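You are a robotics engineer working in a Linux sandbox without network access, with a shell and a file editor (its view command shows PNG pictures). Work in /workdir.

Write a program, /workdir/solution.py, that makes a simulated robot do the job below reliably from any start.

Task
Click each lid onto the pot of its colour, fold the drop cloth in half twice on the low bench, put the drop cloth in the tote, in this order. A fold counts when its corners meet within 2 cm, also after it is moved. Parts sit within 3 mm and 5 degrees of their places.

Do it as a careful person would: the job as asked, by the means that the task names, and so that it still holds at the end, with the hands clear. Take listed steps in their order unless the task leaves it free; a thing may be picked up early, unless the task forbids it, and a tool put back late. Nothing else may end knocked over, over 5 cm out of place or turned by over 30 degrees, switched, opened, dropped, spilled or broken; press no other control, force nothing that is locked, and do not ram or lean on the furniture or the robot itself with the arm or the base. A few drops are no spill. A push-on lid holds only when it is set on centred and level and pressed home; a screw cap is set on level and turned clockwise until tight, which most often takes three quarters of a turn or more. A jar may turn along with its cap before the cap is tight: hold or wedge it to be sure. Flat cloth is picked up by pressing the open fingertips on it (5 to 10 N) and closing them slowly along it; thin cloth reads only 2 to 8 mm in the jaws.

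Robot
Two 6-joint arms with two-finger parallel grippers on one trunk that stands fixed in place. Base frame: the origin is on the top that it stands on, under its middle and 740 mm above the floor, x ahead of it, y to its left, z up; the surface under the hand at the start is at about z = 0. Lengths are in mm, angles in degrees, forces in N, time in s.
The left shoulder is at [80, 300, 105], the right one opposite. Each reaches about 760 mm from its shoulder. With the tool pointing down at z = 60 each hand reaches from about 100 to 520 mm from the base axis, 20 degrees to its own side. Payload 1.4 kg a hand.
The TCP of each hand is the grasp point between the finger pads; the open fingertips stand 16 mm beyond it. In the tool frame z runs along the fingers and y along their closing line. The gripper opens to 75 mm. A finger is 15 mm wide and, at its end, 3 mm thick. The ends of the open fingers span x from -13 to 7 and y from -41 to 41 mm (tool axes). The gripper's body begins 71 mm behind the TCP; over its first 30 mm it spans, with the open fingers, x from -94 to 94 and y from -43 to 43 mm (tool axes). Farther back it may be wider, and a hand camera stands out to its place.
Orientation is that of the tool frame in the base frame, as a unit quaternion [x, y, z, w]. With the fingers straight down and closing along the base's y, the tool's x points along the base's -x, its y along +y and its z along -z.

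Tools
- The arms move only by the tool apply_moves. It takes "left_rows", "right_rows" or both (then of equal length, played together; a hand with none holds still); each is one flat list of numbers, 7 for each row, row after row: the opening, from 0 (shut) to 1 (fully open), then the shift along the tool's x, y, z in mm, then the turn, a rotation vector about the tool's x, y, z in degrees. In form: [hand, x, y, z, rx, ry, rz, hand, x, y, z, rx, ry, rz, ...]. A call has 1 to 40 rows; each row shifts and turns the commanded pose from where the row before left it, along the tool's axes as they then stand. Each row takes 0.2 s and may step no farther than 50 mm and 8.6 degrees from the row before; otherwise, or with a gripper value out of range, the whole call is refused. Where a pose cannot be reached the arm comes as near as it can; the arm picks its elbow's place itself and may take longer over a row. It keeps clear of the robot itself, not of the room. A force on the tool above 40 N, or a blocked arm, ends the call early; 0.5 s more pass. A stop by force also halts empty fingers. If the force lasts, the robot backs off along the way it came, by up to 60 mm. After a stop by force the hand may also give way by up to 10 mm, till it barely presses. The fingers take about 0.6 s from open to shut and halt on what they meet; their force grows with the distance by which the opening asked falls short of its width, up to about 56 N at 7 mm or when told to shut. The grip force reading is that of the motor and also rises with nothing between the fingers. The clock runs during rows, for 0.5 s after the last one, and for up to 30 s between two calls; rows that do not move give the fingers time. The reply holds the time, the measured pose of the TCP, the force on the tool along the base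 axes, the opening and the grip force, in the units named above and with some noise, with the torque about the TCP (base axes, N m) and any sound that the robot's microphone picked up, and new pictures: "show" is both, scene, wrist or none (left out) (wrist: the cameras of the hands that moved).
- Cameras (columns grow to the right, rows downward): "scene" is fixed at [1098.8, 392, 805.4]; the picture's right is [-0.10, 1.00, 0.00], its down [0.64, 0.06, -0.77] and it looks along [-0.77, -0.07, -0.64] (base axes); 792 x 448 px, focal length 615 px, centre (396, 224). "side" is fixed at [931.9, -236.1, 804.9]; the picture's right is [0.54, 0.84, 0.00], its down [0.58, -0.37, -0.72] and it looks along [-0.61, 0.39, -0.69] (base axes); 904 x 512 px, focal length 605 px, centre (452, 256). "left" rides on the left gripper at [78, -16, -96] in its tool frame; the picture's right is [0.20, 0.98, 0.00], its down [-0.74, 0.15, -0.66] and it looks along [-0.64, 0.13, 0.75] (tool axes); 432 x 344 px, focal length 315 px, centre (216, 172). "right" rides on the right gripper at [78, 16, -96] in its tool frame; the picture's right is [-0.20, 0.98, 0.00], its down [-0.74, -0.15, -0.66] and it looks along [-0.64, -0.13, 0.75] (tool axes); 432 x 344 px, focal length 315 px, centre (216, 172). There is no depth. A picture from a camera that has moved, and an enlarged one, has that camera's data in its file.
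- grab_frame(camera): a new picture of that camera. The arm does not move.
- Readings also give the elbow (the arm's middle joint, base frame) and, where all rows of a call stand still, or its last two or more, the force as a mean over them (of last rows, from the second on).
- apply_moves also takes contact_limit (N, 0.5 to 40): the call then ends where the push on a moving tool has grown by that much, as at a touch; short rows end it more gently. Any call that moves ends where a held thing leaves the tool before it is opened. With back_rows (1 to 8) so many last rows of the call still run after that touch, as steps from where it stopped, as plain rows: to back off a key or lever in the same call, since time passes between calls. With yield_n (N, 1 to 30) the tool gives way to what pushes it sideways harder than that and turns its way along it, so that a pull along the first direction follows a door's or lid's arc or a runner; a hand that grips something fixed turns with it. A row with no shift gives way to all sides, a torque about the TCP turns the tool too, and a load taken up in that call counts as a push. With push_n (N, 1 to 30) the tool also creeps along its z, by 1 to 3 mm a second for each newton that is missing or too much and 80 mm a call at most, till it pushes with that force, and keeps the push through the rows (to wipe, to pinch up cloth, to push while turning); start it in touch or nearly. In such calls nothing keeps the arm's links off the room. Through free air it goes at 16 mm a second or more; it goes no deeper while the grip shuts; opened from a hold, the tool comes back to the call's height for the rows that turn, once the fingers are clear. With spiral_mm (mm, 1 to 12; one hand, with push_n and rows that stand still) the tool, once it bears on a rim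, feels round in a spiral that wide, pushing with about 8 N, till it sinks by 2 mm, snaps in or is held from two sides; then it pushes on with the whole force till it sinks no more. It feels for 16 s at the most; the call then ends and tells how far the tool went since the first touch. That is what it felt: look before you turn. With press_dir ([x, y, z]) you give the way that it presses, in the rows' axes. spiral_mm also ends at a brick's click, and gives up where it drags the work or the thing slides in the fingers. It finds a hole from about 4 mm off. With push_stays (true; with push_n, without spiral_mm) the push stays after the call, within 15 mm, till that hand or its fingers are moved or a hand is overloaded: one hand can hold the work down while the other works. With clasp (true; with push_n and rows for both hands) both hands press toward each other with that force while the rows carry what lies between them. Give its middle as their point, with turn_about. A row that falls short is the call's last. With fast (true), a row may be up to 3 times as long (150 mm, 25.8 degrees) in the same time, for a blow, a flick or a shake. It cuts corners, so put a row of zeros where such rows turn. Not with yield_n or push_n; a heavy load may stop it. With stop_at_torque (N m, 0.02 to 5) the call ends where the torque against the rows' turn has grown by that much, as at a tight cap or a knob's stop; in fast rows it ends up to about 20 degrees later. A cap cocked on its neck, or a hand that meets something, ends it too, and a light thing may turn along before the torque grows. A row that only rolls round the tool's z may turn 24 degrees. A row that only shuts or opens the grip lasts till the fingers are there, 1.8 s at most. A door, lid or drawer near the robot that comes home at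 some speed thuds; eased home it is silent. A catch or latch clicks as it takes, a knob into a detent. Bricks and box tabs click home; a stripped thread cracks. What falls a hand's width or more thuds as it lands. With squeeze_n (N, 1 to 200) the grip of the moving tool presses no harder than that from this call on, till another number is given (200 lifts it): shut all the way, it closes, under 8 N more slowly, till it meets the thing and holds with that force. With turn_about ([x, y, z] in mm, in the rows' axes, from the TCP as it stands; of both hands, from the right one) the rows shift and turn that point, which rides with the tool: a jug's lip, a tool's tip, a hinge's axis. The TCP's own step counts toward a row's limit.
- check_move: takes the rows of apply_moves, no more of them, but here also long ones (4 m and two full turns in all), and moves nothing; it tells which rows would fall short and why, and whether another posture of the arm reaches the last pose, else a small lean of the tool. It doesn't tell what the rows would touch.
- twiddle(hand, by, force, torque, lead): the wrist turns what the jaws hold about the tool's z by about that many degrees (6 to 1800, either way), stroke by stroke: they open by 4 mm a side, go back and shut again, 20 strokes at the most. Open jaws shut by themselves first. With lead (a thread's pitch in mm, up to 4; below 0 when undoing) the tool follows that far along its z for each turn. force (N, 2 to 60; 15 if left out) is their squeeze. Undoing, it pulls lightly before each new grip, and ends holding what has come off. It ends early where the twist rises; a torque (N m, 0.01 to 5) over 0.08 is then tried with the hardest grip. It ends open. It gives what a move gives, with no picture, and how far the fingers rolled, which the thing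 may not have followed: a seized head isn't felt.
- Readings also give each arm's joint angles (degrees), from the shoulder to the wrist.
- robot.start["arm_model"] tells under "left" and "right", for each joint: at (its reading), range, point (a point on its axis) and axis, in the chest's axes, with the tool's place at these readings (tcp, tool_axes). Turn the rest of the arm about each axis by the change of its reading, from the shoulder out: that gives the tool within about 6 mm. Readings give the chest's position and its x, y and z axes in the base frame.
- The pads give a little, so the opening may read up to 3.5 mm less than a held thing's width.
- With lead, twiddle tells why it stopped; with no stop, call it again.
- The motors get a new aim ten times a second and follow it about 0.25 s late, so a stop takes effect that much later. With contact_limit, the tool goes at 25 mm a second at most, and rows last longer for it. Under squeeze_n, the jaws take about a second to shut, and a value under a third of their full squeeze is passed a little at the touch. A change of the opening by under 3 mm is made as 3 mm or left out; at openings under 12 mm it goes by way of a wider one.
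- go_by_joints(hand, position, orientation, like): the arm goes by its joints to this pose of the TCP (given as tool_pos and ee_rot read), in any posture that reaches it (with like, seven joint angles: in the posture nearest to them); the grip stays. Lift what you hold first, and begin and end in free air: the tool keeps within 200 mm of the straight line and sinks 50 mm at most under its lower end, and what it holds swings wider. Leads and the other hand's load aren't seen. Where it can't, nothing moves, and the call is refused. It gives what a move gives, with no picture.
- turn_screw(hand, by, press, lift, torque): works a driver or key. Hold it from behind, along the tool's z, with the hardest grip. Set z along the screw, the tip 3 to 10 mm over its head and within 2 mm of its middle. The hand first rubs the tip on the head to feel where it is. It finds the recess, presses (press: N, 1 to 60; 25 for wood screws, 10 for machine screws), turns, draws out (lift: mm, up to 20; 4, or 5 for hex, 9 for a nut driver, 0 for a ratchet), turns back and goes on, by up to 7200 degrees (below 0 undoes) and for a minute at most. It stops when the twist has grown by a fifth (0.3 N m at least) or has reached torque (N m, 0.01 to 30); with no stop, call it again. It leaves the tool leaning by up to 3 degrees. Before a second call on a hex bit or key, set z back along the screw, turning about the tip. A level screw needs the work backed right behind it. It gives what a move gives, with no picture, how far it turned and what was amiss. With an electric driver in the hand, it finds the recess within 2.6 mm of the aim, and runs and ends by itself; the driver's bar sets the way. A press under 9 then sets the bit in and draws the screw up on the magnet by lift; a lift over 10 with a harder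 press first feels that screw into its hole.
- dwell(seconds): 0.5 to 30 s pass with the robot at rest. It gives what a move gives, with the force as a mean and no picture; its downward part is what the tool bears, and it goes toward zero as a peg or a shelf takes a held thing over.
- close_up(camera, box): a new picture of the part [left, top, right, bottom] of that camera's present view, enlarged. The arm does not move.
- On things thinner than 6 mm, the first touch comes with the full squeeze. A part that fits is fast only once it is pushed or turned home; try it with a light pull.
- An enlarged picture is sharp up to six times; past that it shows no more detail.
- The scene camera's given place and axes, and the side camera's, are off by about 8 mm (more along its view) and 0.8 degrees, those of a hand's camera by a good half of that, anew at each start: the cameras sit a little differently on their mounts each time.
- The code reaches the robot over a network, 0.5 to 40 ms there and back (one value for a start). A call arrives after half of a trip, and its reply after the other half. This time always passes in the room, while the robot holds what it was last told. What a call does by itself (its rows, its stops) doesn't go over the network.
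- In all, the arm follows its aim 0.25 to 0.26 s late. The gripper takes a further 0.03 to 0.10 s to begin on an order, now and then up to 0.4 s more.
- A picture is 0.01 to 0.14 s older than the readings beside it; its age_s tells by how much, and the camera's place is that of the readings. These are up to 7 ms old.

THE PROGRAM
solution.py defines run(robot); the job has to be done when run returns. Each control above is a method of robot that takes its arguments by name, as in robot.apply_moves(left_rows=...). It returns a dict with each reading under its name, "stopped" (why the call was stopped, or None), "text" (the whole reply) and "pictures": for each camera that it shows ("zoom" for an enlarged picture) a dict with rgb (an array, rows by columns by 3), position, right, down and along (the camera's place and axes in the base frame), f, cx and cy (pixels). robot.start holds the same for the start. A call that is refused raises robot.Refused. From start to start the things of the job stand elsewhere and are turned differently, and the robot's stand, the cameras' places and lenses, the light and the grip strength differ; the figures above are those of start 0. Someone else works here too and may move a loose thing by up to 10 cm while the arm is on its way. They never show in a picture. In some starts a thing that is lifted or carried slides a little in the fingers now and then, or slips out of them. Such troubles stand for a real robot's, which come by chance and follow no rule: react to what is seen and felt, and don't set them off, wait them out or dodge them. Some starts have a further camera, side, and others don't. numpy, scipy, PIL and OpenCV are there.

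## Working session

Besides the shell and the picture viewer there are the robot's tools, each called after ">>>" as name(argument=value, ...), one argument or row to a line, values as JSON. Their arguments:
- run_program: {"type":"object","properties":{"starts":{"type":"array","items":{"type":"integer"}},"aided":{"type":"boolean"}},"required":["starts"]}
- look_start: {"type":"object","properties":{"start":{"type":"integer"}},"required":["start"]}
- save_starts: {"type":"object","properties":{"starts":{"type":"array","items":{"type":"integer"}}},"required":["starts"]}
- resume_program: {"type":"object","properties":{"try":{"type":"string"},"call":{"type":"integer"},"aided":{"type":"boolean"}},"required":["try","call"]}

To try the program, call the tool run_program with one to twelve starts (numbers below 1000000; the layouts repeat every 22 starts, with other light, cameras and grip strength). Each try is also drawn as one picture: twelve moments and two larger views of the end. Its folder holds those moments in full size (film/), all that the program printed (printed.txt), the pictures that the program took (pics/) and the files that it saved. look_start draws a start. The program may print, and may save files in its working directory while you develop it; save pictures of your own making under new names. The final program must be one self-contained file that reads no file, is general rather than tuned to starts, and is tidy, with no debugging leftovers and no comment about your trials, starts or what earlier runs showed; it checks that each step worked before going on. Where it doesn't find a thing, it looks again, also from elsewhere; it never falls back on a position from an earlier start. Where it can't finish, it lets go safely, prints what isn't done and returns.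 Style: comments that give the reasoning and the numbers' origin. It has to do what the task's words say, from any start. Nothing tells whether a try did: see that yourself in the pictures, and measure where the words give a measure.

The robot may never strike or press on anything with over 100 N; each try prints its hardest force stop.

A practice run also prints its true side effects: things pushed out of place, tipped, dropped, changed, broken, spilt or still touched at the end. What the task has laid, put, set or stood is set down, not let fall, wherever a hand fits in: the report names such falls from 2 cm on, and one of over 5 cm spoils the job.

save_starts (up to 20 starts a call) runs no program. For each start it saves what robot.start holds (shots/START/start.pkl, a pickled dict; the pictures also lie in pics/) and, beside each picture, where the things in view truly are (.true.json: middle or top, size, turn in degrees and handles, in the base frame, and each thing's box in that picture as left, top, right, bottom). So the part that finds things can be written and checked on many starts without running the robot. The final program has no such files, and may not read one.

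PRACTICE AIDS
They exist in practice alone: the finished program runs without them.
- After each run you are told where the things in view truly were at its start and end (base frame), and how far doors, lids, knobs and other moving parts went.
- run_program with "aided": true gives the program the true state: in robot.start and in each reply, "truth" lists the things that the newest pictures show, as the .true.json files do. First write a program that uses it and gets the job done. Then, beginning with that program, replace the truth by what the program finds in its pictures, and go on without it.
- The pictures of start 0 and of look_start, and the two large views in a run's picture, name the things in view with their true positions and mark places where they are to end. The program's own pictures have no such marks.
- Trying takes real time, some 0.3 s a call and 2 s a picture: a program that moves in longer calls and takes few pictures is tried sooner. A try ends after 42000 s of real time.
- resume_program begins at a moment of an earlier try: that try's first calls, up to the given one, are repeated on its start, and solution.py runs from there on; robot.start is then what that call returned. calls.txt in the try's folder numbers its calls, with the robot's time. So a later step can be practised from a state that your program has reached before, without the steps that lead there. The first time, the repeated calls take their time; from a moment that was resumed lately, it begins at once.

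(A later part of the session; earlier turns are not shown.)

```bash
cd /workdir; for f in lab_stow lab_way lab_twist; do echo "== $f"; cut -c1-220 exp/$f.py | head -45; done; ls runs/091_start19; grep -n "once\|twice" runs/091_start19/notes.txt | head; head -3 runs/091_start19/calls.txt | cut -c1-150; tail -2 runs/091_start19/calls.txt | cut -c1-150; cat dev/devtools.py | cut -c1-200
```

```text
== lab_stow
def main(robot):
    m=load(robot,'052_start4',Folder,'twice');m.take(robot.start);side=m.side;a=m.near
    corner=Corner(V(307,279,1),side.yaw-135*DEG)
    cross(m,a,corner,50,18,5,22,10);keep(m,m.hand_shot(a),'shut');see(m,'shut')
    u=along(15*DEG);v=along(105*DEG);T=lambda p,q,z:at_height(m.tote.place,z)+p*u+q*v
    y0=yaw_of(a.wish)/DEG;note('yaw',y0)
    def wish(y,l): return {a:tool_axes((y0+y)*DEG,l*DEG)}
    m.carry({a:[V(315,280,25)]},speed=50);keep(m,m.hand_shot(a),'up');see(m,'0')
    m.carry({a:[V(340,330,35),V(400,400,60)]},wish(-10,10),speed=70);see(m,'1')
    m.carry({a:[T(40,-150,85),T(55,-70,90)]},wish(-20,15),speed=70);see(m,'2')
    m.carry({a:[T(50,20,70),T(20,70,55)]},wish(5,20),speed=70);see(m,'3')
    m.carry({a:[T(-40,85,35),T(-100,72,14)]},wish(30,15),speed=70,rest=1);see(m,'4')
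    m.let_go([a])
    m.set_jaws({a:JAW})
    for p,d in ((m.tote.place*[1,1,0],380),(T(-110,80,0),220)):
        s=m.look_at(a,p,heading(p-a.base),m.drapes(70),d)
        if s: keep(m,s,'look')
    see(m,'end');save(m,'in')
== lab_way
def variant(robot,way,speed=90,whole=False):
    m=load(robot,'062_start4',Stower,'twice');m.take(robot.start);a=m.left
    globals()['WAY_BY_FOLD_END']=way
    m.among(m.drapes(50),lambda:m.park(m.lower[m.far].place[None],[m.right]))
    corner,pinch,stops=m.plan_stow(m.lower);corner=m.take_stack(a,corner,pinch,layered=True,spread=20)
    P=m.plan_drag(a,stops,corner.inward);ax=m.tote.axes
    def rep():
        m.robot.grab_frame(camera='scene');c=(truth_corners(m)-m.tote.place)@ax;note(spread(m),'V',c[0],'others',(c[[3,1,2]]-c[0]).round().tolist())
    rep()
    for k in range(1,len(P)):
        m.follow({a:through(P if whole else P[k-1:k+1],12)},speed,rest=1);rep()
        if whole: break
    finish(m,a)
== lab_twist
def spread(m):
    c=truth_corners(m);d=c[:,None]-c;return 'MAX %.0f xy %.0f'%(norm(d).max(),norm(d[...,:2]).max())
def drag(m,arm,stops,yaws=None,speed=90):
    tail,tip=arm.tip+170*along(yaw_of(arm.pose[1])-arm.hold.yaw),arm.tip
    for k,stop in enumerate(stops):
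        for tip in np.linspace(tip,stop,10): tail=tip+170*unit(at_height(tail-tip,0))
        yaw=heading(tail-tip)+arm.hold.yaw if yaws is None else yaws[k]*DEG
        q=m.upright(arm,tip,yaw,arm.q);path=through([arm.q,q],12)
        m.follow({arm:path},speed,rest=1);see(m,'s%d'%k);note(spread(m),'tip',tip,'yaw %.0f want %.0f'%(yaw_of(arm.pose[1])/DEG,wrap(yaw)/DEG),'clear %.0f'%m.clearance(arm,path,touch=30).min())
def finish(m,arm):
    m.lift_off([arm]);m.follow({arm:joint_line(arm.q,m.upright(arm,at_height(arm.tip,130),yaw_of(arm.pose[1]),arm.q))})
    m.among(m.drapes(50),lambda:m.park(m.tote.place[None],[arm]));see(m,'end');note(spread(m))
def setup(robot,run='062_start4'):
    m=load(robot,run,Stower,'twice');m.take(robot.start)
    frame,width=m.frame_of(m.lower);note(frame.origin,frame.yaw/DEG,width,frame.side)
    u=m.tote.axes[:,0]*np.sign(m.tote.axes[0,0]);v=np.cross(UP,u)
    m.among(m.drapes(50),lambda:m.park(frame(0)[None],[m.right]))
    return m,frame,width,lambda p,q,z:at_height(m.tote.place,z)+p*u+q*v
def wide(m,a,c,inset,opening,yaw=0,force=8,tilt=0):
    p=Pinch(inset,opening,inset,yaw*DEG,tilt*DEG);tool,chart=m.approach(a,c,p,spread=10,both_ways=True)
    tool=from_rotvec(np.cross(along(c.inward),UP)*p.tilt)@tool
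    m.squeeze_on(a,p.place(c)+3*UP,tool,force);a.hold=Hold(a,c,p);keep(m,m.hand_shot(a),'shut');see(m,'shut');note(spread(m),'o',a.opening)
def iron(m,a,shift,opening=70,force=5):
    m.dip(a,a.tip[2]-6);rest=a.aim;m.bear(a,-force*UP,rest)
    step=np.r_[np.linalg.solve(a.jacobian(a.q,a.tip)[:,:3],shift),0,0,0];t=np.linspace(0,1,9)[1:]
    m.send({a:a.aim+t[:,None]*step},{a:t*opening/JAW});m.bear(a,0*UP,rest+step,2);a.hold=None
    keep(m,m.hand_shot(a),'ironed');note(spread(m))
    m.follow({a:a.inverse(*pose_line(a.pose,(a.pose[0]+80*UP,a.pose[1]),12))},80)
    m.among(m.drapes(50),lambda:m.park(m.tote.place[None],[a]));see(m,'end');note(spread(m))

def twist(m,a,start,goal,angle,deep=-6):
    yaws=heading(start-a.base)-angle/2+np.linspace(0,1,25)*angle
    tools=tool_axes(yaws);tips=np.linspace(start,goal,25)+deep*UP
    m.set_jaws({a:JAW})
    m.among(m.drapes(35),lambda:m.travel(a,a.for_tip(start+42*UP,tools[0])))
    m.straight(a,tips[0]-tools[0]@TIP,tools[0],speed=60,rest=1);note('press',a.tip,m.reply[a.name+'_force'])
    path=a.for_tip(tips,tools)
    for part in (path[:13],path[12:]):
        m.follow({a:np.vstack([a.q,part[1:]])},100,rest=1);note('press',a.tip,m.reply[a.name+'_force']);see(m,'tw');note(spread(m))
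    m.straight(a,a.pose[0]+50*UP,speed=80)
def cstow(m,c,way,T):
    a=m.left
    c=m.take_stack(a,c,scoop(20,np.pi),layered=True,spread=20);see(m,'scooped');note(spread(m))
    postures=m.plan_drag(a,[T(*w) for w in way],c.inward)
    for k in range(1,len(postures)):
calls.txt
film
film.png
kept.pkl
notes.txt
pics
printed.txt
replies.pkl
solution.py
twice.pkl
133:213:   # twice 0->3 [-5.4 -0.5  0. ] 1->2 [-7.4 18.7  0. ] 0->1 [  5.3 -25.4   7. ] c0 [337. 256.   1.]
1 3.8 s apply_moves
2 5.8 s apply_moves
3 5.8 s grab_frame
466 722.6 s apply_moves
467 723.2 s close_up
import pickle, time, traceback, sys, os
np.set_printoptions(precision=1, suppress=True, linewidth=170)
_take = Mover.take
def take(self, reply):
    _take(self, reply)
    extra = [l for l in reply['text'].split('\n') if not any(l.startswith(a) for a in ('clock', 'stops so far', 'left_', 'right_', 'chest', 'left joints', 'right joints', 'pics/', 'picture', 'Picture'
    if (extra or reply['stopped']) and not os.environ.get('QUIET'): note('   !', reply['clock'], reply['stopped'], [e[:150] for e in extra])
Mover.take = take
def slim(r):
    return dict(r, pictures={c: dict(p, rgb=int(p['rgb'].sum(dtype=np.int64))) for c, p in r.get('pictures', {}).items()})
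class Recorder:
    def __init__(s, robot):
        s._r = robot; s.start = robot.start; s.Refused = robot.Refused; s.n = 0
        s._f = open('replies.pkl', 'wb'); pickle.dump(('start', {}, slim(robot.start)), s._f); s.truth = robot.start.get('truth')
    def __getattr__(s, name):
        def call(**k):
            r = getattr(s._r, name)(**k); s.n += 1; CALLS[0] = s.n
            pickle.dump((name, k, slim(r)), s._f); s._f.flush()
            if r.get('truth'): s.truth = r['truth']
            return r
        return call
def run(robot):
    main(robot if type(robot).__name__ == 'Replay' else Recorder(robot))
LOG = []
def note(*a):
    line = ' '.join('%.2f' % x if isinstance(x, float) else str(x) for x in a)
    if os.environ.get('QUIET'): return
    if os.path.basename(os.getcwd()) == 'dev': print(line)
    else: open('notes.txt', 'a').write('%d: %s\n' % (CALLS[0], line))
CALLS = [0]
class _P(pickle.Pickler):
    def persistent_id(s, o):
        if isinstance(o, type) and globals().get(o.__name__) is o and o.__module__ == _P.__module__: return o.__name__
        if isinstance(o, Recorder): return 'robot'
def save(m, name='state', **more):
    m.__dict__.update(more)
    for s in [*m.wide.values(), *m.mounts.values()]: s.__dict__.pop('scores', None); s.__dict__.pop('tints', None)
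    _P(open(name + '.pkl', 'wb')).dump(dict(m.__dict__, sightings=[])); print('saved', name, 'after own call', CALLS[0])
def load(robot, run, kind, name='state'):
    import glob
    class U(pickle.Unpickler):
        def persistent_load(s, n): return robot if n == 'robot' else globals()[n]
    d = U(open(glob.glob('/workdir/runs/%s*/%s.pkl' % (run, name))[0], 'rb')).load()
    m = kind.__new__(kind); m.__dict__.update(d)
    for u in m.cameras.values(): u.expected = u.value.copy(); u.give = u.give * 0.05
    return m
def cloth(m, text=''):
    t = [t for t in m.robot.truth if t['name'] == 'drop cloth']
    if not t: print(text, 'cloth not in view'); return None
    c = np.array(t[0]['own_corners']); print(text, 't=%.0f' % m.reply['clock'], c.astype(int).tolist(), 'sides', norm(c - np.roll(c, -1, 0)), 'open', t[0]['lies_open'], 'top', t[0]['top_z']); return c
def peek(m, text='', box=None):
    n = 'side' if 'side' in m.wide else 'scene'
    m.robot.grab_frame(camera=n); return cloth(m, text)
def keep(m, shot, tag=''):
    if os.path.basename(os.getcwd()) == 'dev' or not m.robot.truth: return
    t = [t for t in m.robot.truth if t['name'] == 'drop cloth']
    d = dict(rgb=shot.rgb, place=shot.place, axes=shot.axes, f=shot.f, centre=shot.centre, hidden=np.packbits(shot.hidden > 0), hand=isinstance(shot, HandShot), tag=tag, call=CALLS[0],
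             corners=np.array(t[0]['own_corners']) if t else None, middle=t[0]['centre'] if t else None)
    pickle.dump(d, open('kept.pkl', 'ab'))
```

```bash
cd /workdir; cat > /tmp/p.py <<'E'
from sub import sub, between
h='src/h_spread.py';i='src/i_fold.py';j='src/j_stow.py';f='src/f_hands.py'
sub(h,'''    bisector; let go, the corner comes to lie at held from them."""

    def __init__(self, inset, opening, held, yaw=0.0, tilt=0.0, height=0.0):
        self.inset, self.opening, self.held = inset, opening, held
        self.yaw, self.tilt, self.height = yaw, tilt, height
''','''    bisector; let go, the corner comes to lie at held from them. Before the jaws shut, the outer
    fingertip alone may sweep inward."""

    def __init__(self, inset, opening, held, yaw=0.0, tilt=0.0, height=0.0, sweep=0.0):
        self.inset, self.opening, self.held = inset, opening, held
        self.yaw, self.tilt, self.height, self.sweep = yaw, tilt, height, sweep
''')
sub(h,'''    the corner up to it. Such a corner drops flat again."""
    return Pinch(11.5, 41, 19, side * 90 * DEG, layers * 2 * DEG)
''','''    the corner up to it. Such a corner drops flat again. On two layers the inner one has to
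    stand still, or it would shift the top layer."""
    return Pinch(11.5, 41, 16 + 3 * layers, side * 90 * DEG, layers * 2 * DEG, sweep=28 * (layers - 1))
''')
sub(h,"and self.shut_on_cloth(arm, 7)):","and self.shut_on_cloth(arm, 7, pinch.sweep * along(corner.inward))):")
between(f,"    def shut_on_cloth(self, arm, force):","        # Under squeeze_n the jaws",'''    def sweep_finger(self, arm, sweep):
        """Narrows the jaws while the hand moves along, so that one fingertip stays where it is
        and the other goes about this way. The jaws follow only steps of over 3 mm."""
        place, tool = arm.pose
        line = at_height(tool[:, 1], 0) * np.sign(tool[:, 1] @ sweep)
        steps = norm(sweep) * np.r_[np.linspace(0, 1, int(norm(sweep) / 3.4) + 1)[1:], 1, 1]
        aims = self.aims_for(arm, arm.inverse(place + np.outer(steps, line) / 2, tool))
        self.send({arm: aims}, {arm: (arm.opening - steps) / JAW})

    def shut_on_cloth(self, arm, force, sweep):
        if sweep.any():
            self.sweep_finger(arm, sweep)
''')
s=open(f).read();s=s[:s.index("\n    def draw_finger")];open(f,'w').write(s)
between(i,"    def draw_top(self","    def begin_anew",'''    def check_stack(self, arm, corner, layers):
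        """Gives a stack's corner and the gap between its layers' corners. A top corner that
        seems short may only be curled up, so it is stroked flat and measured again."""
        corner, gap = self.measure_stack(arm, corner, layers)
        if gap > 0.8 * GAP_ALLOWED:
            with suppress(Trouble):
                arm.wish = self.approach(arm, corner, scoop(20), **ANY_SCOOP)[0]
                self.pat({arm: corner})
                corner, gap = self.measure_stack(arm, corner, layers)
        return corner, gap

''')
sub(i,"    # -- checking and squaring the corners --------------------------------------","    # -- checking the corners ---------------------------------------------------")
sub(i,'''and the way from its apex to the top layer's.
        That is endless if either does not show."""''','''and how far the top layer's is from its apex.
        That is endless if either does not show."""''')
sub(i,"return corner, at_height(top - corner.place, 0)","return corner, norm(top - corner.place)")
sub(i,"return corner, np.full(3, np.inf)","return corner, np.inf")
sub(i,"self.square_up(self.near, lower[arm], 2, 13)","self.check_stack(self.near, lower[arm], 2)")
sub(i,"self.square_up(near, lower[near], 4, 9)","self.check_stack(near, lower[near], 4)")
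sub(j,"self.square_up(arm, self.packet_corner(packet, 1), 4, 12)","self.check_stack(arm, self.packet_corner(packet, 1), 4)")
between(i,"    def turn_side(self","    def take_side",'''    def turn_side(self, side, stops):
        """The same for stops ahead of the side, up and turned. Each pinch holds 16 mm of it."""
        self.turn_over(side, [(side(ahead, 17, up), side(ahead, HALF_LONG - 17, up), turned)
                              for ahead, up, turned in stops])

''')
sub(i,'''        the cloth and could part them."""''','''        the cloth and could part them. Gives the side's frame as seen."""''')
sub(i,'''        corners[far] = self.take_stack(far, corners[far], pinch, spread=15)
        return corners
''','''        corners[far] = self.take_stack(far, corners[far], pinch, spread=15)
        side, width = self.frame_of(corners)
        return Frames(side(0, (width - HALF_LONG) / 2), side.yaw, side.side)
''')
between(i,"    def find_stacks(self","        self.turn_over(side, [(tips[far] + 3",'''    def find_stacks(self, side):
        """The hands creep down their arc while their cameras find the lower side's corners."""
        edge, found = Frames(side(DRAGGED), side.yaw + np.pi, -side.side), {}
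        for stop in ARC_DOWN:
            self.turn_side(Frames(edge.origin, side.yaw, side.side), [stop])
            for arm in self.arms:
                expected = self.corner_of(arm, edge, HALF_LONG)
                seen = self.chart(self.hand_shot(arm), expected.place, 110, 1.0).stack(expected, 45)
                if seen:
                    found[arm] = seen
            if found:
                edge.origin = edge.origin + np.mean([
                    corner.place - self.corner_of(arm, edge, HALF_LONG).place for arm, corner in found.items()], 0)
            see(self, 'creep')
        return {arm: found.get(arm) or self.corner_of(arm, edge, HALF_LONG) for arm in self.arms}

    def fold_again(self, lower):
        side = self.take_side(self.side_of(self.frame_of(lower)[0]))
        see(self, 'side')
        self.turn_side(side, SIDE_WAY)
        see(self, 'dragged')
        self.turn_side(Frames(side(DRAGGED), side.yaw, side.side), ARC_OVER)
        return self.end_fold(side)

    def end_fold(self, side):
        far, near = self.far, self.near
        lower = self.find_stacks(side)
        tips = {arm: c.place + arm.hold.inset[0] * along(c.inward) + 11 * UP for arm, c in lower.items()}
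        # The open corners matter most, so the far hand gives way if the side is too short.
        apart = tips[far] - tips[near]
        tips[far] = tips[near] + unit(apart) * min(norm(apart), HALF_LONG - 30)
''')
sub(i,'''DRAGGED = 190.0
''','''DRAGGED = 190.0
# The hands' stops, as ahead, up and the share of their turn: from where the far side lay, and
# then from the near one. The arc keeps the cloth taut, or it would crease short of its middle.
SIDE_WAY = ((35, 45, 0), (0, 110, 0.1), (-30, 190, 0.25))
ARC_OVER = ((-155, 172, 0.45), (-105, 145, 0.65))
ARC_DOWN = ((-76, 106, 0.85), (-45, 66, 1), (-27, 38, 1))
''')
sub(j,"WAY_IN = ((-150, 0, 92), (-80, 18, 105), (0, 38, 110))","WAY_IN = ((-150, 0, 92), (-80, 10, 100), (0, 20, 95))")
sub(j,"WAY_ROUND = ((58, 72, 105), (78, 112, 75), (80, 120, 28))","WAY_ROUND = ((60, 35, 70), (78, 75, 45), (80, 122, 28))")
E
PYTHONPATH=. python3 /tmp/p.py
cat > exp/lab_two.py <<'E'
def once19(robot):
    m=load(robot,'085_start19',Stower,'short');m.take(robot.start)
    for a in m.arms:
        a.wound=np.zeros(6);a.push=np.zeros(3);a.hold=None;a.grip=min(1,a.opening/JAW);m.reset_aim(a);a.wish=a.pose[1]
    return m,{m.near:Corner(V(378,391,1),-72*DEG),m.far:Corner(V(221.3,70.7,1),17*DEG)}
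_see=see
def see(m,text,arm=None,corner=None,shoot=True):
    _see(m,text,arm,corner,shoot)
    t=[t for t in m.robot.truth if t['name']=='drop cloth']
    if t and not arm:
        c=truth_corners(m);d=c[:,None]-c;R=turn(2,61.5*DEG)
        note('  ## L2 L3 L4',((c[[3,2,1]]-c[0])@R).round().astype(int).tolist(),'MAX %.0f'%norm(d).max(),'top',t[0]['top_z'],'tip',((m.near.tip-c[0])@R).round(),'outline',np.round(t[0]['corners']).astype(int).tolist())
E
(cat exp/lab_two.py; cat <<'E'
PATIENCE=100
def main(robot):
    m,lower=once19(robot)
    lower=m.fold_again(lower)
    print(m.stow(lower))
E
) | sh mk.sh; python3 -c "import ast;ast.parse(open('/workdir/solution.py').read())"; cp solution.py /tmp/lab.py; python3 build.py exp/util.py; cd dev; timeout 500 python3 mock.py 084_start19 2>&1 | tail -5 | cut -c1-200; cp /tmp/lab.py ../solution.py; sed -n 352,356p ../runs/091_start19/calls.txt
```

```text
084_start19 [] clock 743 cpu 38
352 563.5 s apply_moves
353 564.3 s apply_moves
354 564.9 s close_up
355 566.9 s apply_moves
356 570.2 s apply_moves
```

>>> resume_program(
  try="091_start19",
  call=354,
  aided=true,
)

```text
start 19: the program crashed; ended at 796 s after 138 calls; force stops 0; side effects: none; picture: runs/092_start19/film.png
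truly, at the start (base frame, mm): pot lid middle [409.0, -248.0, 19.0], turned 120.0 degrees; pot lid middle [485.0, -239.0, 19.0], turned 90.0 degrees; pot lid middle [245.0, -239.0, 19.0], turned 90.0 degrees; pot lid middle [320.0, -264.0, 19.0], turned -15.0 degrees; drop cloth middle [352.0, 167.0, 27.0], its own corners [[292.0, 277.0, 1.0], [335.0, 172.0, 1.0], [292.0, 75.0, 1.0], [402.0, 119.0, 53.0]], 15% lying open; low bench top [200.0, 180.0, 0.0], turned 90.0 degrees; tote top [400.0, 551.0, 4.0], turned 109.0 degrees; paint pot board middle [365.0, -185.0, 9.0], turned 90.0 degrees; paint pot strip middle [365.0, -149.0, 33.0], turned 90.0 degrees; tote middle [400.0, 551.0, 30.0], turned 109.0 degrees
truly, at the end (base frame, mm): pot lid middle [409.0, -248.0, 19.0], turned 120.0 degrees; pot lid middle [485.0, -239.0, 19.0], turned 90.0 degrees; pot lid middle [245.0, -239.0, 19.0], turned 90.0 degrees; pot lid middle [320.0, -264.0, 19.0], turned -15.0 degrees; drop cloth middle [400.0, 111.0, 5.0], its own corners [[267.0, 62.0, 1.0], [312.0, 57.0, 22.0], [286.0, 86.0, 14.0], [267.0, 56.0, 1.0]], 25% lying open; low bench top [200.0, 180.0, 0.0], turned 90.0 degrees; tote top [400.0, 551.0, 4.0], turned 109.0 degrees; paint pot board middle [365.0, -185.0, 9.0], turned 90.0 degrees; paint pot strip middle [365.0, -149.0, 33.0], turned 90.0 degrees; tote middle [400.0, 551.0, 30.0], turned 109.0 degrees
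saved twice after own call 90
Traceback (most recent call last):
  File "solution.py", line 3369, in run
    main(robot if type(robot).__name__ == 'Replay' else Recorder(robot))
    ~~~~^^^^^^^^^^^^^^^^^^^^^^^^^^^^^^^^^^^^^^^^^^^^^^^^^^^^^^^^^^^^^^^^
  File "solution.py", line 3440, in main
    print(m.stow(lower))
          ~~~~~~^^^^^^^
  File "solution.py", line 3314, in stow
    corner = self.take_stack(arm, corner, scoop(26, np.pi * back), layered=True, spread=20)
  File "solution.py", line 2861, in take_stack
    raise Trouble("a corner of the cloth is not to be had")
<run_path>.Trouble: a corner of the cloth is not to be had
```

```bash
cd /workdir; sh dev/nt.sh 092 230 | grep -E "##|measured|TROUBLE|shut|placed|rim|packet"
```

```text
11: shut [242.5 77.9 0.1] 2.20 53.10
12: # shut left tip [23.5 3.2 -0.8] o 2.20 {1: [22,5,8],2: [22,5,12]}
25: shut [414.1 -24.6 2.9] 2.20 59.40
26: # shut right tip [19.8 1.1 2. ] o 2.20 {}
28: ## side t=606 [[384,368,1],[281,90,36],[281,91,40],[378,367,1]] [('l',1,9,2.2,'r'),('r',1,178,2.2,'r')]
28: ## L2 L3 L4 [[-4,5,0],[-293,-42,39],[-293,-42,35]] MAX 299 top 40.00 tip [-294. -45. 26.] outline [[596,252,1],[378,367,1],[249,111,11],[394,-34,2]]
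31: ## dragged t=609 [[312,230,1],[218,35,198],[218,37,202],[306,229,1]] [('l',1,7,1.9,'r'),('r',1,196,2.2,'r')]
31: ## L2 L3 L4 [[-4,5,0],[-214,-9,201],[-216,-10,197]] MAX 294 top 204.00 tip [-215. -12. 189.] outline [[523,114,1],[306,229,1],[204,56,186],[419,-64,196]]
37: ## creep t=616 [[308,222,1],[289,159,116],[287,160,119],[302,220,1]] [('l',1,9,2.2,'r'),('r',1,196,2.2,'r')]
37: ## L2 L3 L4 [[-5,4,0],[-65,-11,118],[-64,-13,115]] MAX 135 top 119.00 tip [-65. -14. 106.] outline [[526,119,1],[302,220,1],[233,65,9],[461,-22,13]]
42: ## creep t=621 [[308,222,1],[307,182,77],[305,183,80],[302,220,1]] [('l',1,9,2.2,'r'),('r',1,198,2.2,'r')]
42: ## L2 L3 L4 [[-5,4,0],[-36,-16,79],[-36,-18,76]] MAX 88 top 80.00 tip [-35. -18. 66.] outline [[526,119,1],[302,220,1],[235,71,16],[462,-20,14]]
47: ## creep t=625 [[308,222,1],[314,192,49],[312,193,53],[302,220,1]] [('l',1,9,2.2,'r'),('r',1,199,2.2,'r')]
47: ## L2 L3 L4 [[-5,4,0],[-24,-17,52],[-24,-20,48]] MAX 60 top 54.00 tip [-23. -20. 38.] outline [[526,119,1],[302,220,1],[237,74,17],[462,-20,14]]
51: placed left [ 3. -0. 1.1] yaw off 78.11 level -24.86
54: placed right [-4.4 2.7 -0.7] yaw off 95.32 level 22.61
56: ## placed t=636 [[303,217,1],[316,205,24],[313,206,27],[297,215,1]] [('l',1,9,2.2,'r'),('r',1,204,2.2,'r')]
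56: ## L2 L3 L4 [[-5,4,0],[-5,-14,26],[-4,-17,23]] MAX 32 top 27.00 tip [ -6. -17. 13.] outline [[527,134,2],[297,215,1],[247,71,1],[476,-11,14]]
61: ## folded t=644 [[335,219,1],[345,179,20],[365,209,18],[329,218,1]] []
61: ## L2 L3 L4 [[-4,5,0],[6,-31,17],[-30,-28,19]] MAX 46 top 37.00 tip [-38. 41. 52.] outline [[555,117,2],[329,218,1],[270,78,9],[487,-27,5]]
74: # measured [32.9 3.9 0. ] left tip [ -3.1 -37.7 83.1] o 75.10 {0: [2,1,0],1: [43,7,19],2: [15,30,17],3: [2,-5,0]}
88: # measured [38.2 -3.5 0. ] left tip [ 9.9 5. 82.9] o 74.40 {0: [9,11,0],1: [49,1,19],2: [33,33,17],3: [8,6,0]}
90: ## squared t=682 [[334,219,1],[345,179,20],[365,209,18],[329,218,1]] []
90: ## L2 L3 L4 [[-3,4,0],[6,-32,17],[-30,-29,19]] MAX 46 top 37.00 tip [-5. 3. 83.] outline [[555,117,2],[329,218,1],[270,78,9],[487,-27,5]]
96: packet 20.18 6 [409.3 101.4 0. ] 243.71 expected [385.1 92. 0. ] 243.71
105: ## shoved t=707 [[267,62,1],[312,57,22],[286,86,14],[267,56,1]] []
105: ## L2 L3 L4 [[-5,-3,0],[30,-5,13],[17,-42,21]] MAX 50 top 38.00 tip [ 104. -108. 54.] outline [[543,142,3],[422,246,2],[267,56,1],[387,-38,8]]
108: packet 21.79 2 [395.5 104.5 0. ] 316.94 expected [411.3 102. 0. ] 312.44
```

```bash
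cd /workdir/dev; python3 kl.py 092 | head -60 | cut -c1-120; sh nt.sh 092 220 | sed -n '14,50p' | grep -v "##"; cat ks.py ki.py
```

```text
1 12 shut H | 4 26 shut H | 5 28 side F | 6 28 side F | 7 31 dragged F | 8 31 dragged F | 11 37 creep F | 12 37 creep F 
28: turn (array([398.5,-65.5,190. ]),array([213.6, 38.1,190. ]),0.25) gap 34.71 [array([12.,12.,24.]),array([18.,24.,24.])]
31: turn (array([454.7, 34.9,145. ]),array([269.7,138.5,145. ]),0.65) gap 30.00 [array([24.,24.]),array([30.,30.])]
32: turn (array([468.9, 60.2,106. ]),array([283.9,163.8,106. ]),0.85) gap 29.54 [array([24.]),array([18.])]
34: stack 0.83 Corner([302.5 224.3] in 289 hems [3. 3.]) expected [306.2 238.4 1. ]
35: stack 0.78 Corner([522.4 121.7] in 201 hems [3. 0.7]) expected [520.9 118.2 1. ]
37: turn (array([482.9, 81.9, 66. ]),array([298. ,185.5, 66. ]),1) gap 28.30 [array([24.]),array([12.])]
39: stack 0.61 Corner([297.5 224.5] in 296 hems [2.3 3. ]) expected [305.1 233.1 1. ]
40: stack 0.65 Corner([525.1 114.5] in 195 hems [3. 0.2]) expected [519.7 112.9 1. ]
42: turn (array([490.6, 94.2, 38. ]),array([305.7,197.8, 38. ]),1) gap 29.28 [array([24.]),array([12.])]
44: stack 0.54 Corner([299.4 224.3] in 295 hems [1. 3.]) expected [304. 229.6 1. ]
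45: stack 0.62 Corner([527.7 119.2] in 205 hems [3. 0.1]) expected [518.7 109.4 1. ]
47: turn (array([503.8,111.8, 15. ]),array([308.6,204.3, 15. ]),1) gap 29.64 [array([24.]),array([24.])]
51: placed left [ 3. -0. 1.1] yaw off 78.11 level -24.86
54: placed right [-4.4 2.7 -0.7] yaw off 95.32 level 22.61
65: pat left [11.6 -3.3 -0.9] [1.2,-0.5,4.2]
73: stack 0.61 Corner([338.4 219. ] in 275 hems [2.1 0.2]) expected [299.4 224.3 1. ]
74: stack 0.61 Corner([334.1 220.6] in 276 hems [2.5 0.5]) expected [338.4 219. 1. ]
74: top fit 0.75 [74.9 74.9 74.5 75.3 75.3 75.3 50.7 75.3 50.7 50.7 50.7]
74: # measured [32.9 3.9 0. ] left tip [ -3.1 -37.7 83.1] o 75.10 {0: [2,1,0],1: [43,7,19],2: [15,30,17],3: [2,-5,0]}
81: pat left [15.5 -6. -1.4] [0.2,-0.6,1.0]
87: stack 0.59 Corner([333.6 218.7] in 279 hems [3. 0.9]) expected [334.1 220.6 1. ]
88: stack 0.55 Corner([320.1 221.7] in 299 hems [3. 1.6]) expected [333.6 218.7 1. ]
88: top fit 0.86 [58.4 86.5 78.9 85.9 69.1 64.1 53.3 70.8 70.8]
88: # measured [38.2 -3.5 0. ] left tip [ 9.9 5. 82.9] o 74.40 {0: [9,11,0],1: [49,1,19],2: [33,33,17],3: [8,6,0]}
"""ks.py RUN regex cols [width]: kept shots whose 'name tag H|F' matches; fixed ones cropped round the cloth"""
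from kept import *
import re
cols=int(sys.argv[3]);W=int(sys.argv[4]) if len(sys.argv)>4 else 1700//cols
ims=[]
for s in shots(sys.argv[1]):
    t='%s %s %s'%(s.name,s.tag,'H' if s.hand else 'F')
    if not re.search(sys.argv[2],t): continue
    im=s.rgb
    if not s.hand and s.corners is not None:
        P=np.vstack([s.corners,[s.middle],2*np.array(s.middle)-s.corners]);u=s.pixel(P);c=(u.min(0)+u.max(0))/2;h=max(np.ptp(u[:,0])/2,np.ptp(u[:,1])/2/.8)+90/s.mm_per_pixel(P.mean(0));k=W/2/h
        im=cv2.warpAffine(im,np.array([[k,0,W/2-k*c[0]],[0,k,W*.4-k*c[1]]]),(W,int(W*.8)),flags=cv2.INTER_CUBIC)
    else: im=cv2.resize(im,(W,int(W*im.shape[0]/im.shape[1])),interpolation=cv2.INTER_AREA)[:int(W*.8)].copy()
    ims.append(label(im,t[4:-2]))
print(len(ims));sheet(ims,cols,'/workdir/view/a.png')
"""ki.py RUN cols width idx...: kept shots by index"""
from kept import *
S=shots(sys.argv[1]);W=int(sys.argv[3]);ims=[]
for i in map(int,sys.argv[4:]):
    s=S[i];im=s.rgb
    if not s.hand:
        P=np.vstack([s.corners,[s.middle],2*np.array(s.middle)-s.corners]);u=s.pixel(P);c=(u.min(0)+u.max(0))/2;h=max(np.ptp(u[:,0])/2,np.ptp(u[:,1])/2/.8)+70/s.mm_per_pixel(P.mean(0));k=W/2/h
        im=cv2.warpAffine(im,np.array([[k,0,W/2-k*c[0]],[0,k,W*.4-k*c[1]]]),(W,int(W*.8)),flags=cv2.INTER_CUBIC)
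    else: im=cv2.resize(im,(W,int(W*.8)),interpolation=cv2.INTER_AREA)
    ims.append(label(im,'%d:%d %s'%(i,s.call,s.tag)))
sheet(ims,int(sys.argv[2]),'/workdir/view/a.png')
```

```bash
cd /workdir/dev; python3 ks.py 092 "(dragged|creep|placed|folded|squared) F" 4 450
```

```text
14
```

View /workdir/view/a.png

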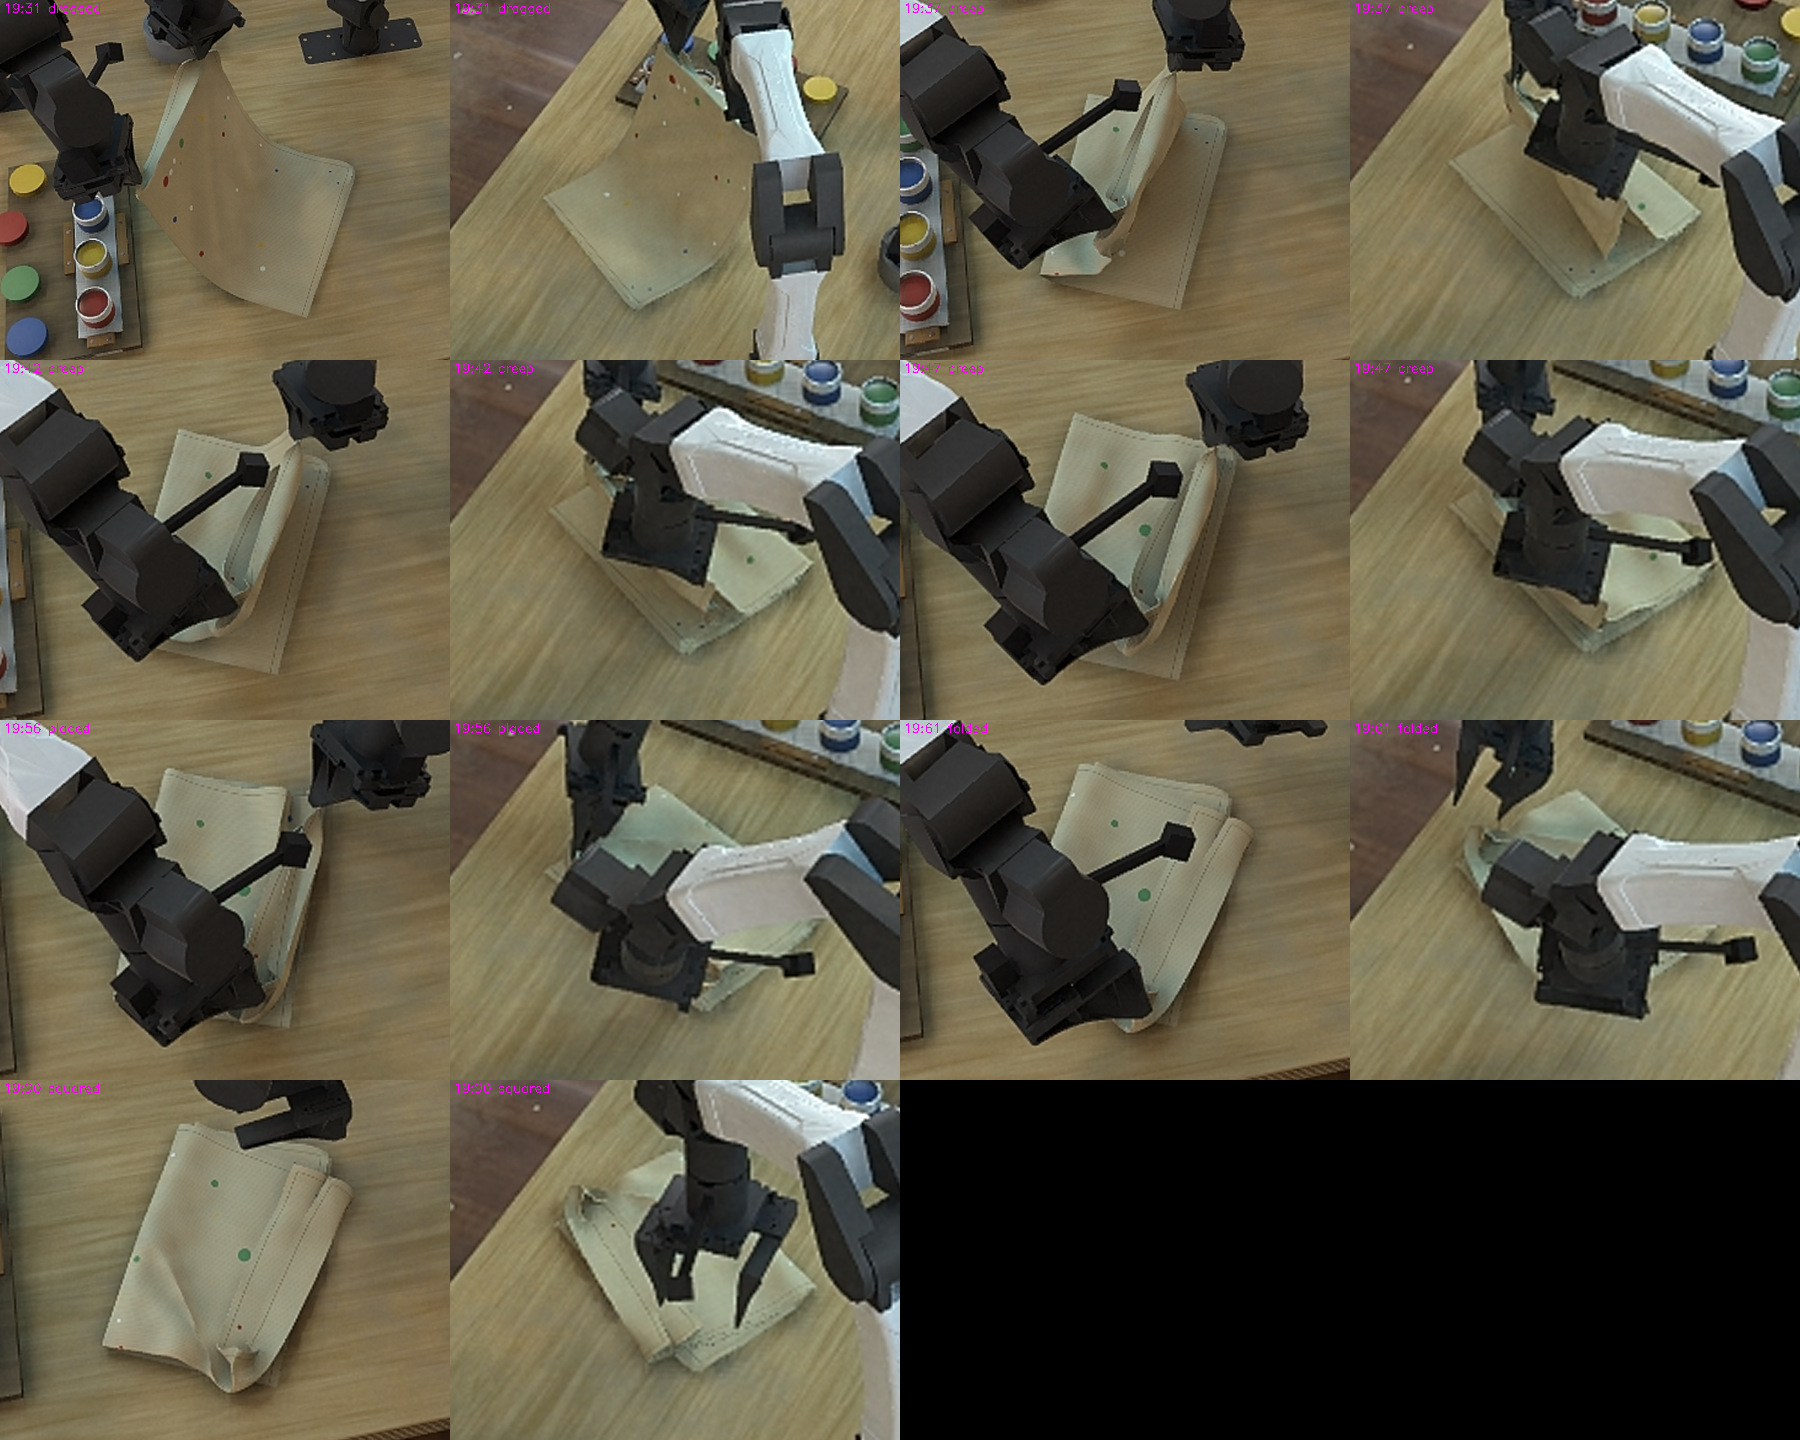

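```bash
cd /workdir; cat > /tmp/p.py <<'E'
from sub import sub, between
i='src/i_fold.py'
between(i,"    def turn_side(self","    def take_side",'''    def turn_side(self, side, stops):
        """The same for stops that are given from the side's frame."""
        self.turn_over(side, [(side(ahead, inset, up), side(ahead, HALF_LONG - inset, up), turned)
                              for ahead, inset, up, turned in stops])

''')
between(i,"# The hands' stops, as ahead","# The corners have to meet",'''# The hands' stops, as ahead, in from the side's ends, up and the share of their turn: from where
# the far side lay, and then from the near one. The arc keeps the cloth taut, or it would crease
# short of its middle. The side itself stays slack, or its hem would stay flopped over.
SIDE_WAY = ((35, 30, 45, 0), (0, 30, 110, 0.1), (-30, 30, 190, 0.25))
ARC_OVER = ((-155, 30, 172, 0.45), (-105, 30, 145, 0.65))
ARC_DOWN = ((-76, 30, 106, 0.85), (-45, 28, 66, 1), (-27, 22, 38, 1))
''')
E
PYTHONPATH=. python3 /tmp/p.py
cat > lab2.sh <<'F'
cd /workdir; (cat exp/lab_two.py; cat; cat <<'E'
PATIENCE=100
def main(robot):
    m,lower=once19(robot)
    lower=m.fold_again(lower)
    if 'more' in globals(): more(m,lower)
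E
) | sh mk.sh
F
echo "" | sh lab2.sh
```

```text
(no output)
```

>>> resume_program(
  try="091_start19",
  call=354,
  aided=true,
)

```text
start 19: the program ran to its end; ended at 683 s after 93 calls; force stops 0; side effects: none; picture: runs/093_start19/film.png
truly, at the start (base frame, mm): pot lid middle [409.0, -248.0, 19.0], turned 120.0 degrees; pot lid middle [485.0, -239.0, 19.0], turned 90.0 degrees; pot lid middle [245.0, -239.0, 19.0], turned 90.0 degrees; pot lid middle [320.0, -264.0, 19.0], turned -15.0 degrees; drop cloth middle [352.0, 167.0, 27.0], its own corners [[292.0, 277.0, 1.0], [335.0, 172.0, 1.0], [292.0, 75.0, 1.0], [402.0, 119.0, 53.0]], 15% lying open; low bench top [200.0, 180.0, 0.0], turned 90.0 degrees; tote top [400.0, 551.0, 4.0], turned 109.0 degrees; paint pot board middle [365.0, -185.0, 9.0], turned 90.0 degrees; paint pot strip middle [365.0, -149.0, 33.0], turned 90.0 degrees; tote middle [400.0, 551.0, 30.0], turned 109.0 degrees
truly, at the end (base frame, mm): pot lid middle [409.0, -248.0, 19.0], turned 120.0 degrees; pot lid middle [485.0, -239.0, 19.0], turned 90.0 degrees; pot lid middle [245.0, -239.0, 19.0], turned 90.0 degrees; pot lid middle [320.0, -264.0, 19.0], turned -15.0 degrees; drop cloth middle [390.0, 113.0, 5.0], its own corners [[316.0, 232.0, 1.0], [334.0, 227.0, 12.0], [323.0, 248.0, 4.0], [308.0, 231.0, 1.0]], 27% lying open; low bench top [200.0, 180.0, 0.0], turned 90.0 degrees; tote top [400.0, 551.0, 4.0], turned 109.0 degrees; paint pot board middle [365.0, -185.0, 9.0], turned 90.0 degrees; paint pot strip middle [365.0, -149.0, 33.0], turned 90.0 degrees; tote middle [400.0, 551.0, 30.0], turned 109.0 degrees
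saved twice after own call 93
```

```bash
cd /workdir; sh dev/nt.sh 093 230 | grep -E "## L|measured|TROUBLE|placed|rim|packet"; cd dev; python3 ks.py 093 "(dragged|creep|placed|folded|squared) F" 5 360
```

```text
28: ## L2 L3 L4 [[-5,4,0],[-295,-42,41],[-295,-42,35]] MAX 301 top 42.00 tip [-295. -45. 26.] outline [[595,252,1],[378,367,1],[248,110,14],[404,-30,2]]
31: ## L2 L3 L4 [[-5,5,0],[-224,-13,202],[-225,-15,196]] MAX 302 top 205.00 tip [-223. -18. 188.] outline [[528,123,1],[317,238,1],[207,52,185],[362,-81,180]]
37: ## L2 L3 L4 [[-5,4,0],[-80,-16,119],[-78,-20,114]] MAX 144 top 129.00 tip [-76. -23. 104.] outline [[529,125,1],[313,232,1],[237,78,12],[458,-17,1]]
42: ## L2 L3 L4 [[-5,4,0],[-44,-23,81],[-42,-27,76]] MAX 95 top 87.00 tip [-40. -31. 66.] outline [[530,125,1],[313,232,1],[239,82,16],[458,-17,1]]
47: ## L2 L3 L4 [[-5,5,0],[-46,-15,54],[-45,-19,48]] MAX 73 top 58.00 tip [-43. -22. 38.] outline [[530,125,1],[307,230,1],[239,81,16],[458,-18,1]]
51: placed left [ 3.2 -0.5 1.9] yaw off 80.56 level -16.15
54: placed right [-3.6 3.6 2.7] yaw off 100.40 level 28.44
56: ## placed t=636 [[314,232,1],[319,214,26],[315,215,31],[308,231,1]] [('l',1,11,2.2,'r'),('r',1,206,2.2,'r')]
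56: ## L2 L3 L4 [[-4,5,0],[-14,-9,30],[-13,-13,25]] MAX 35 top 33.00 tip [-12. -15. 14.] outline [[533,130,2],[308,231,1],[243,79,16],[466,-14,2]]
61: ## L2 L3 L4 [[-6,6,0],[13,-2,15],[3,-19,12]] MAX 29 top 24.00 tip [-22. 15. 48.] outline [[535,129,2],[324,243,16],[243,87,8],[468,-14,1]]
91: # measured [24.7 3.5 0. ] left tip [ 7.5 -6.8 84.2] o 74.70 {0: [18,-9,0],1: [29,6,11],2: [6,3,3],3: [16,-17,0]}
93: ## L2 L3 L4 [[-5,7,0],[17,1,3],[4,-18,11]] MAX 29 top 24.00 tip [ 9. 6. 84.] outline [[535,129,2],[323,248,4],[243,87,8],[468,-14,1]]
14
```

View /workdir/view/a.png

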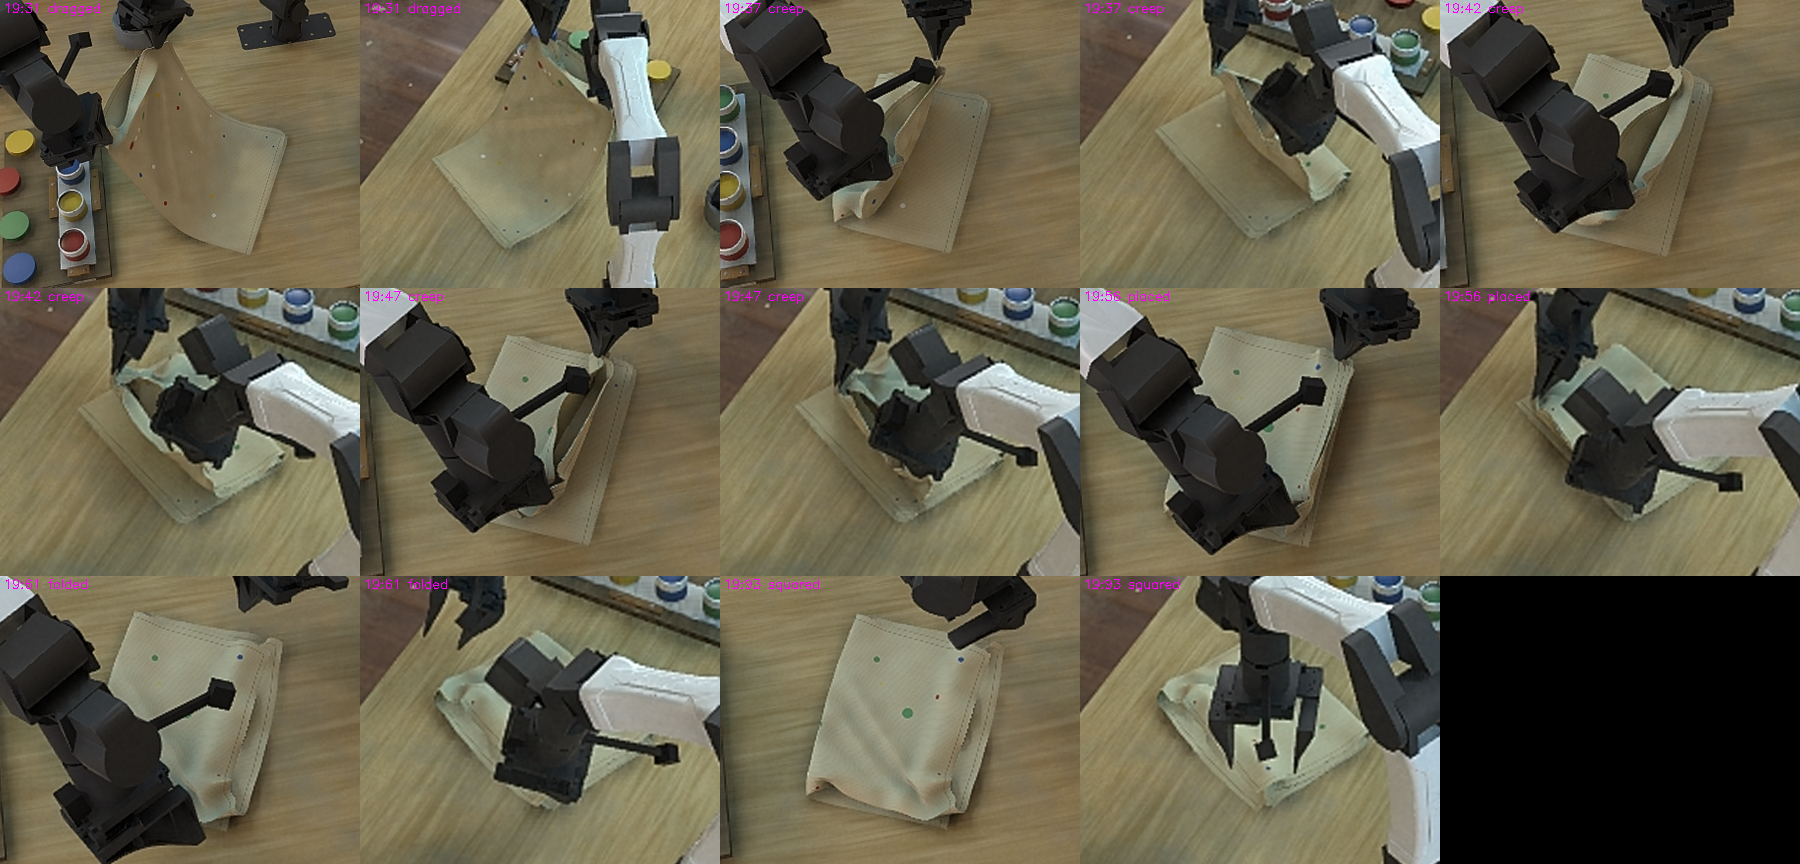

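```bash
cd /workdir; cat > /tmp/p.py <<'E'
from sub import sub, between
i='src/i_fold.py'
between(i,"        tips = {arm: c.place + arm.hold.inset[0] * along(c.inward) + 11","        for arm, tip in tips.items():\n            self.settle(arm, tip, 2, 3)\n            note('placed', arm.name, arm.tip - tip, 'yaw off', wrap(yaw_of(arm.pose[1]) - lower[arm].inward) / DEG",'''        # The open corners matter most, so the hands go by them.
        edge, width = self.frame_of(lower)
        edge.origin = edge(0, width - HALF_LONG)
        self.turn_side(edge, ARC_END)
        ahead, inset, up, _ = ARC_END[-1]
        tips = {far: edge(ahead, inset, up - 2), near: edge(ahead, HALF_LONG - inset, up - 2)}
''')
sub(i,"(-27, 22, 38, 1))\n","(-27, 22, 38, 1))\nARC_END = ((-13, 17, 22, 1), (-15, 5, 14, 1))\n")
sub(i,"((-155, 30, 172, 0.45), (-105, 30, 145, 0.65))","((-155, 30, 160, 0.45), (-105, 30, 135, 0.65))")
sub(i,"((-76, 30, 106, 0.85), (-45, 28, 66, 1)","((-76, 30, 98, 0.85), (-45, 28, 62, 1)")
E
PYTHONPATH=. python3 /tmp/p.py
cat >> exp/lab_two.py <<'E'
_check=Folder.check_stack
def quick(s,arm,corner,layers): return corner,5
E
echo "Folder.check_stack=quick" | sh lab2.sh
```

```text
(no output)
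```

>>> resume_program(
  try="091_start19",
  call=354,
  aided=true,
)

```text
start 19: the program ran to its end; ended at 657 s after 73 calls; force stops 0; side effects: none; picture: runs/094_start19/film.png
truly, at the start (base frame, mm): pot lid middle [409.0, -248.0, 19.0], turned 120.0 degrees; pot lid middle [485.0, -239.0, 19.0], turned 90.0 degrees; pot lid middle [245.0, -239.0, 19.0], turned 90.0 degrees; pot lid middle [320.0, -264.0, 19.0], turned -15.0 degrees; drop cloth middle [352.0, 167.0, 27.0], its own corners [[292.0, 277.0, 1.0], [335.0, 172.0, 1.0], [292.0, 75.0, 1.0], [402.0, 119.0, 53.0]], 15% lying open; low bench top [200.0, 180.0, 0.0], turned 90.0 degrees; tote top [400.0, 551.0, 4.0], turned 109.0 degrees; paint pot board middle [365.0, -185.0, 9.0], turned 90.0 degrees; paint pot strip middle [365.0, -149.0, 33.0], turned 90.0 degrees; tote middle [400.0, 551.0, 30.0], turned 109.0 degrees
truly, at the end (base frame, mm): pot lid middle [409.0, -248.0, 19.0], turned 120.0 degrees; pot lid middle [485.0, -239.0, 19.0], turned 90.0 degrees; pot lid middle [245.0, -239.0, 19.0], turned 90.0 degrees; pot lid middle [320.0, -264.0, 19.0], turned -15.0 degrees; drop cloth middle [394.0, 113.0, 5.0], its own corners [[322.0, 232.0, 1.0], [327.0, 227.0, 8.0], [328.0, 248.0, 1.0], [316.0, 232.0, 1.0]], 28% lying open; low bench top [200.0, 180.0, 0.0], turned 90.0 degrees; tote top [400.0, 551.0, 4.0], turned 109.0 degrees; paint pot board middle [365.0, -185.0, 9.0], turned 90.0 degrees; paint pot strip middle [365.0, -149.0, 33.0], turned 90.0 degrees; tote middle [400.0, 551.0, 30.0], turned 109.0 degrees
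saved twice after own call 73
```

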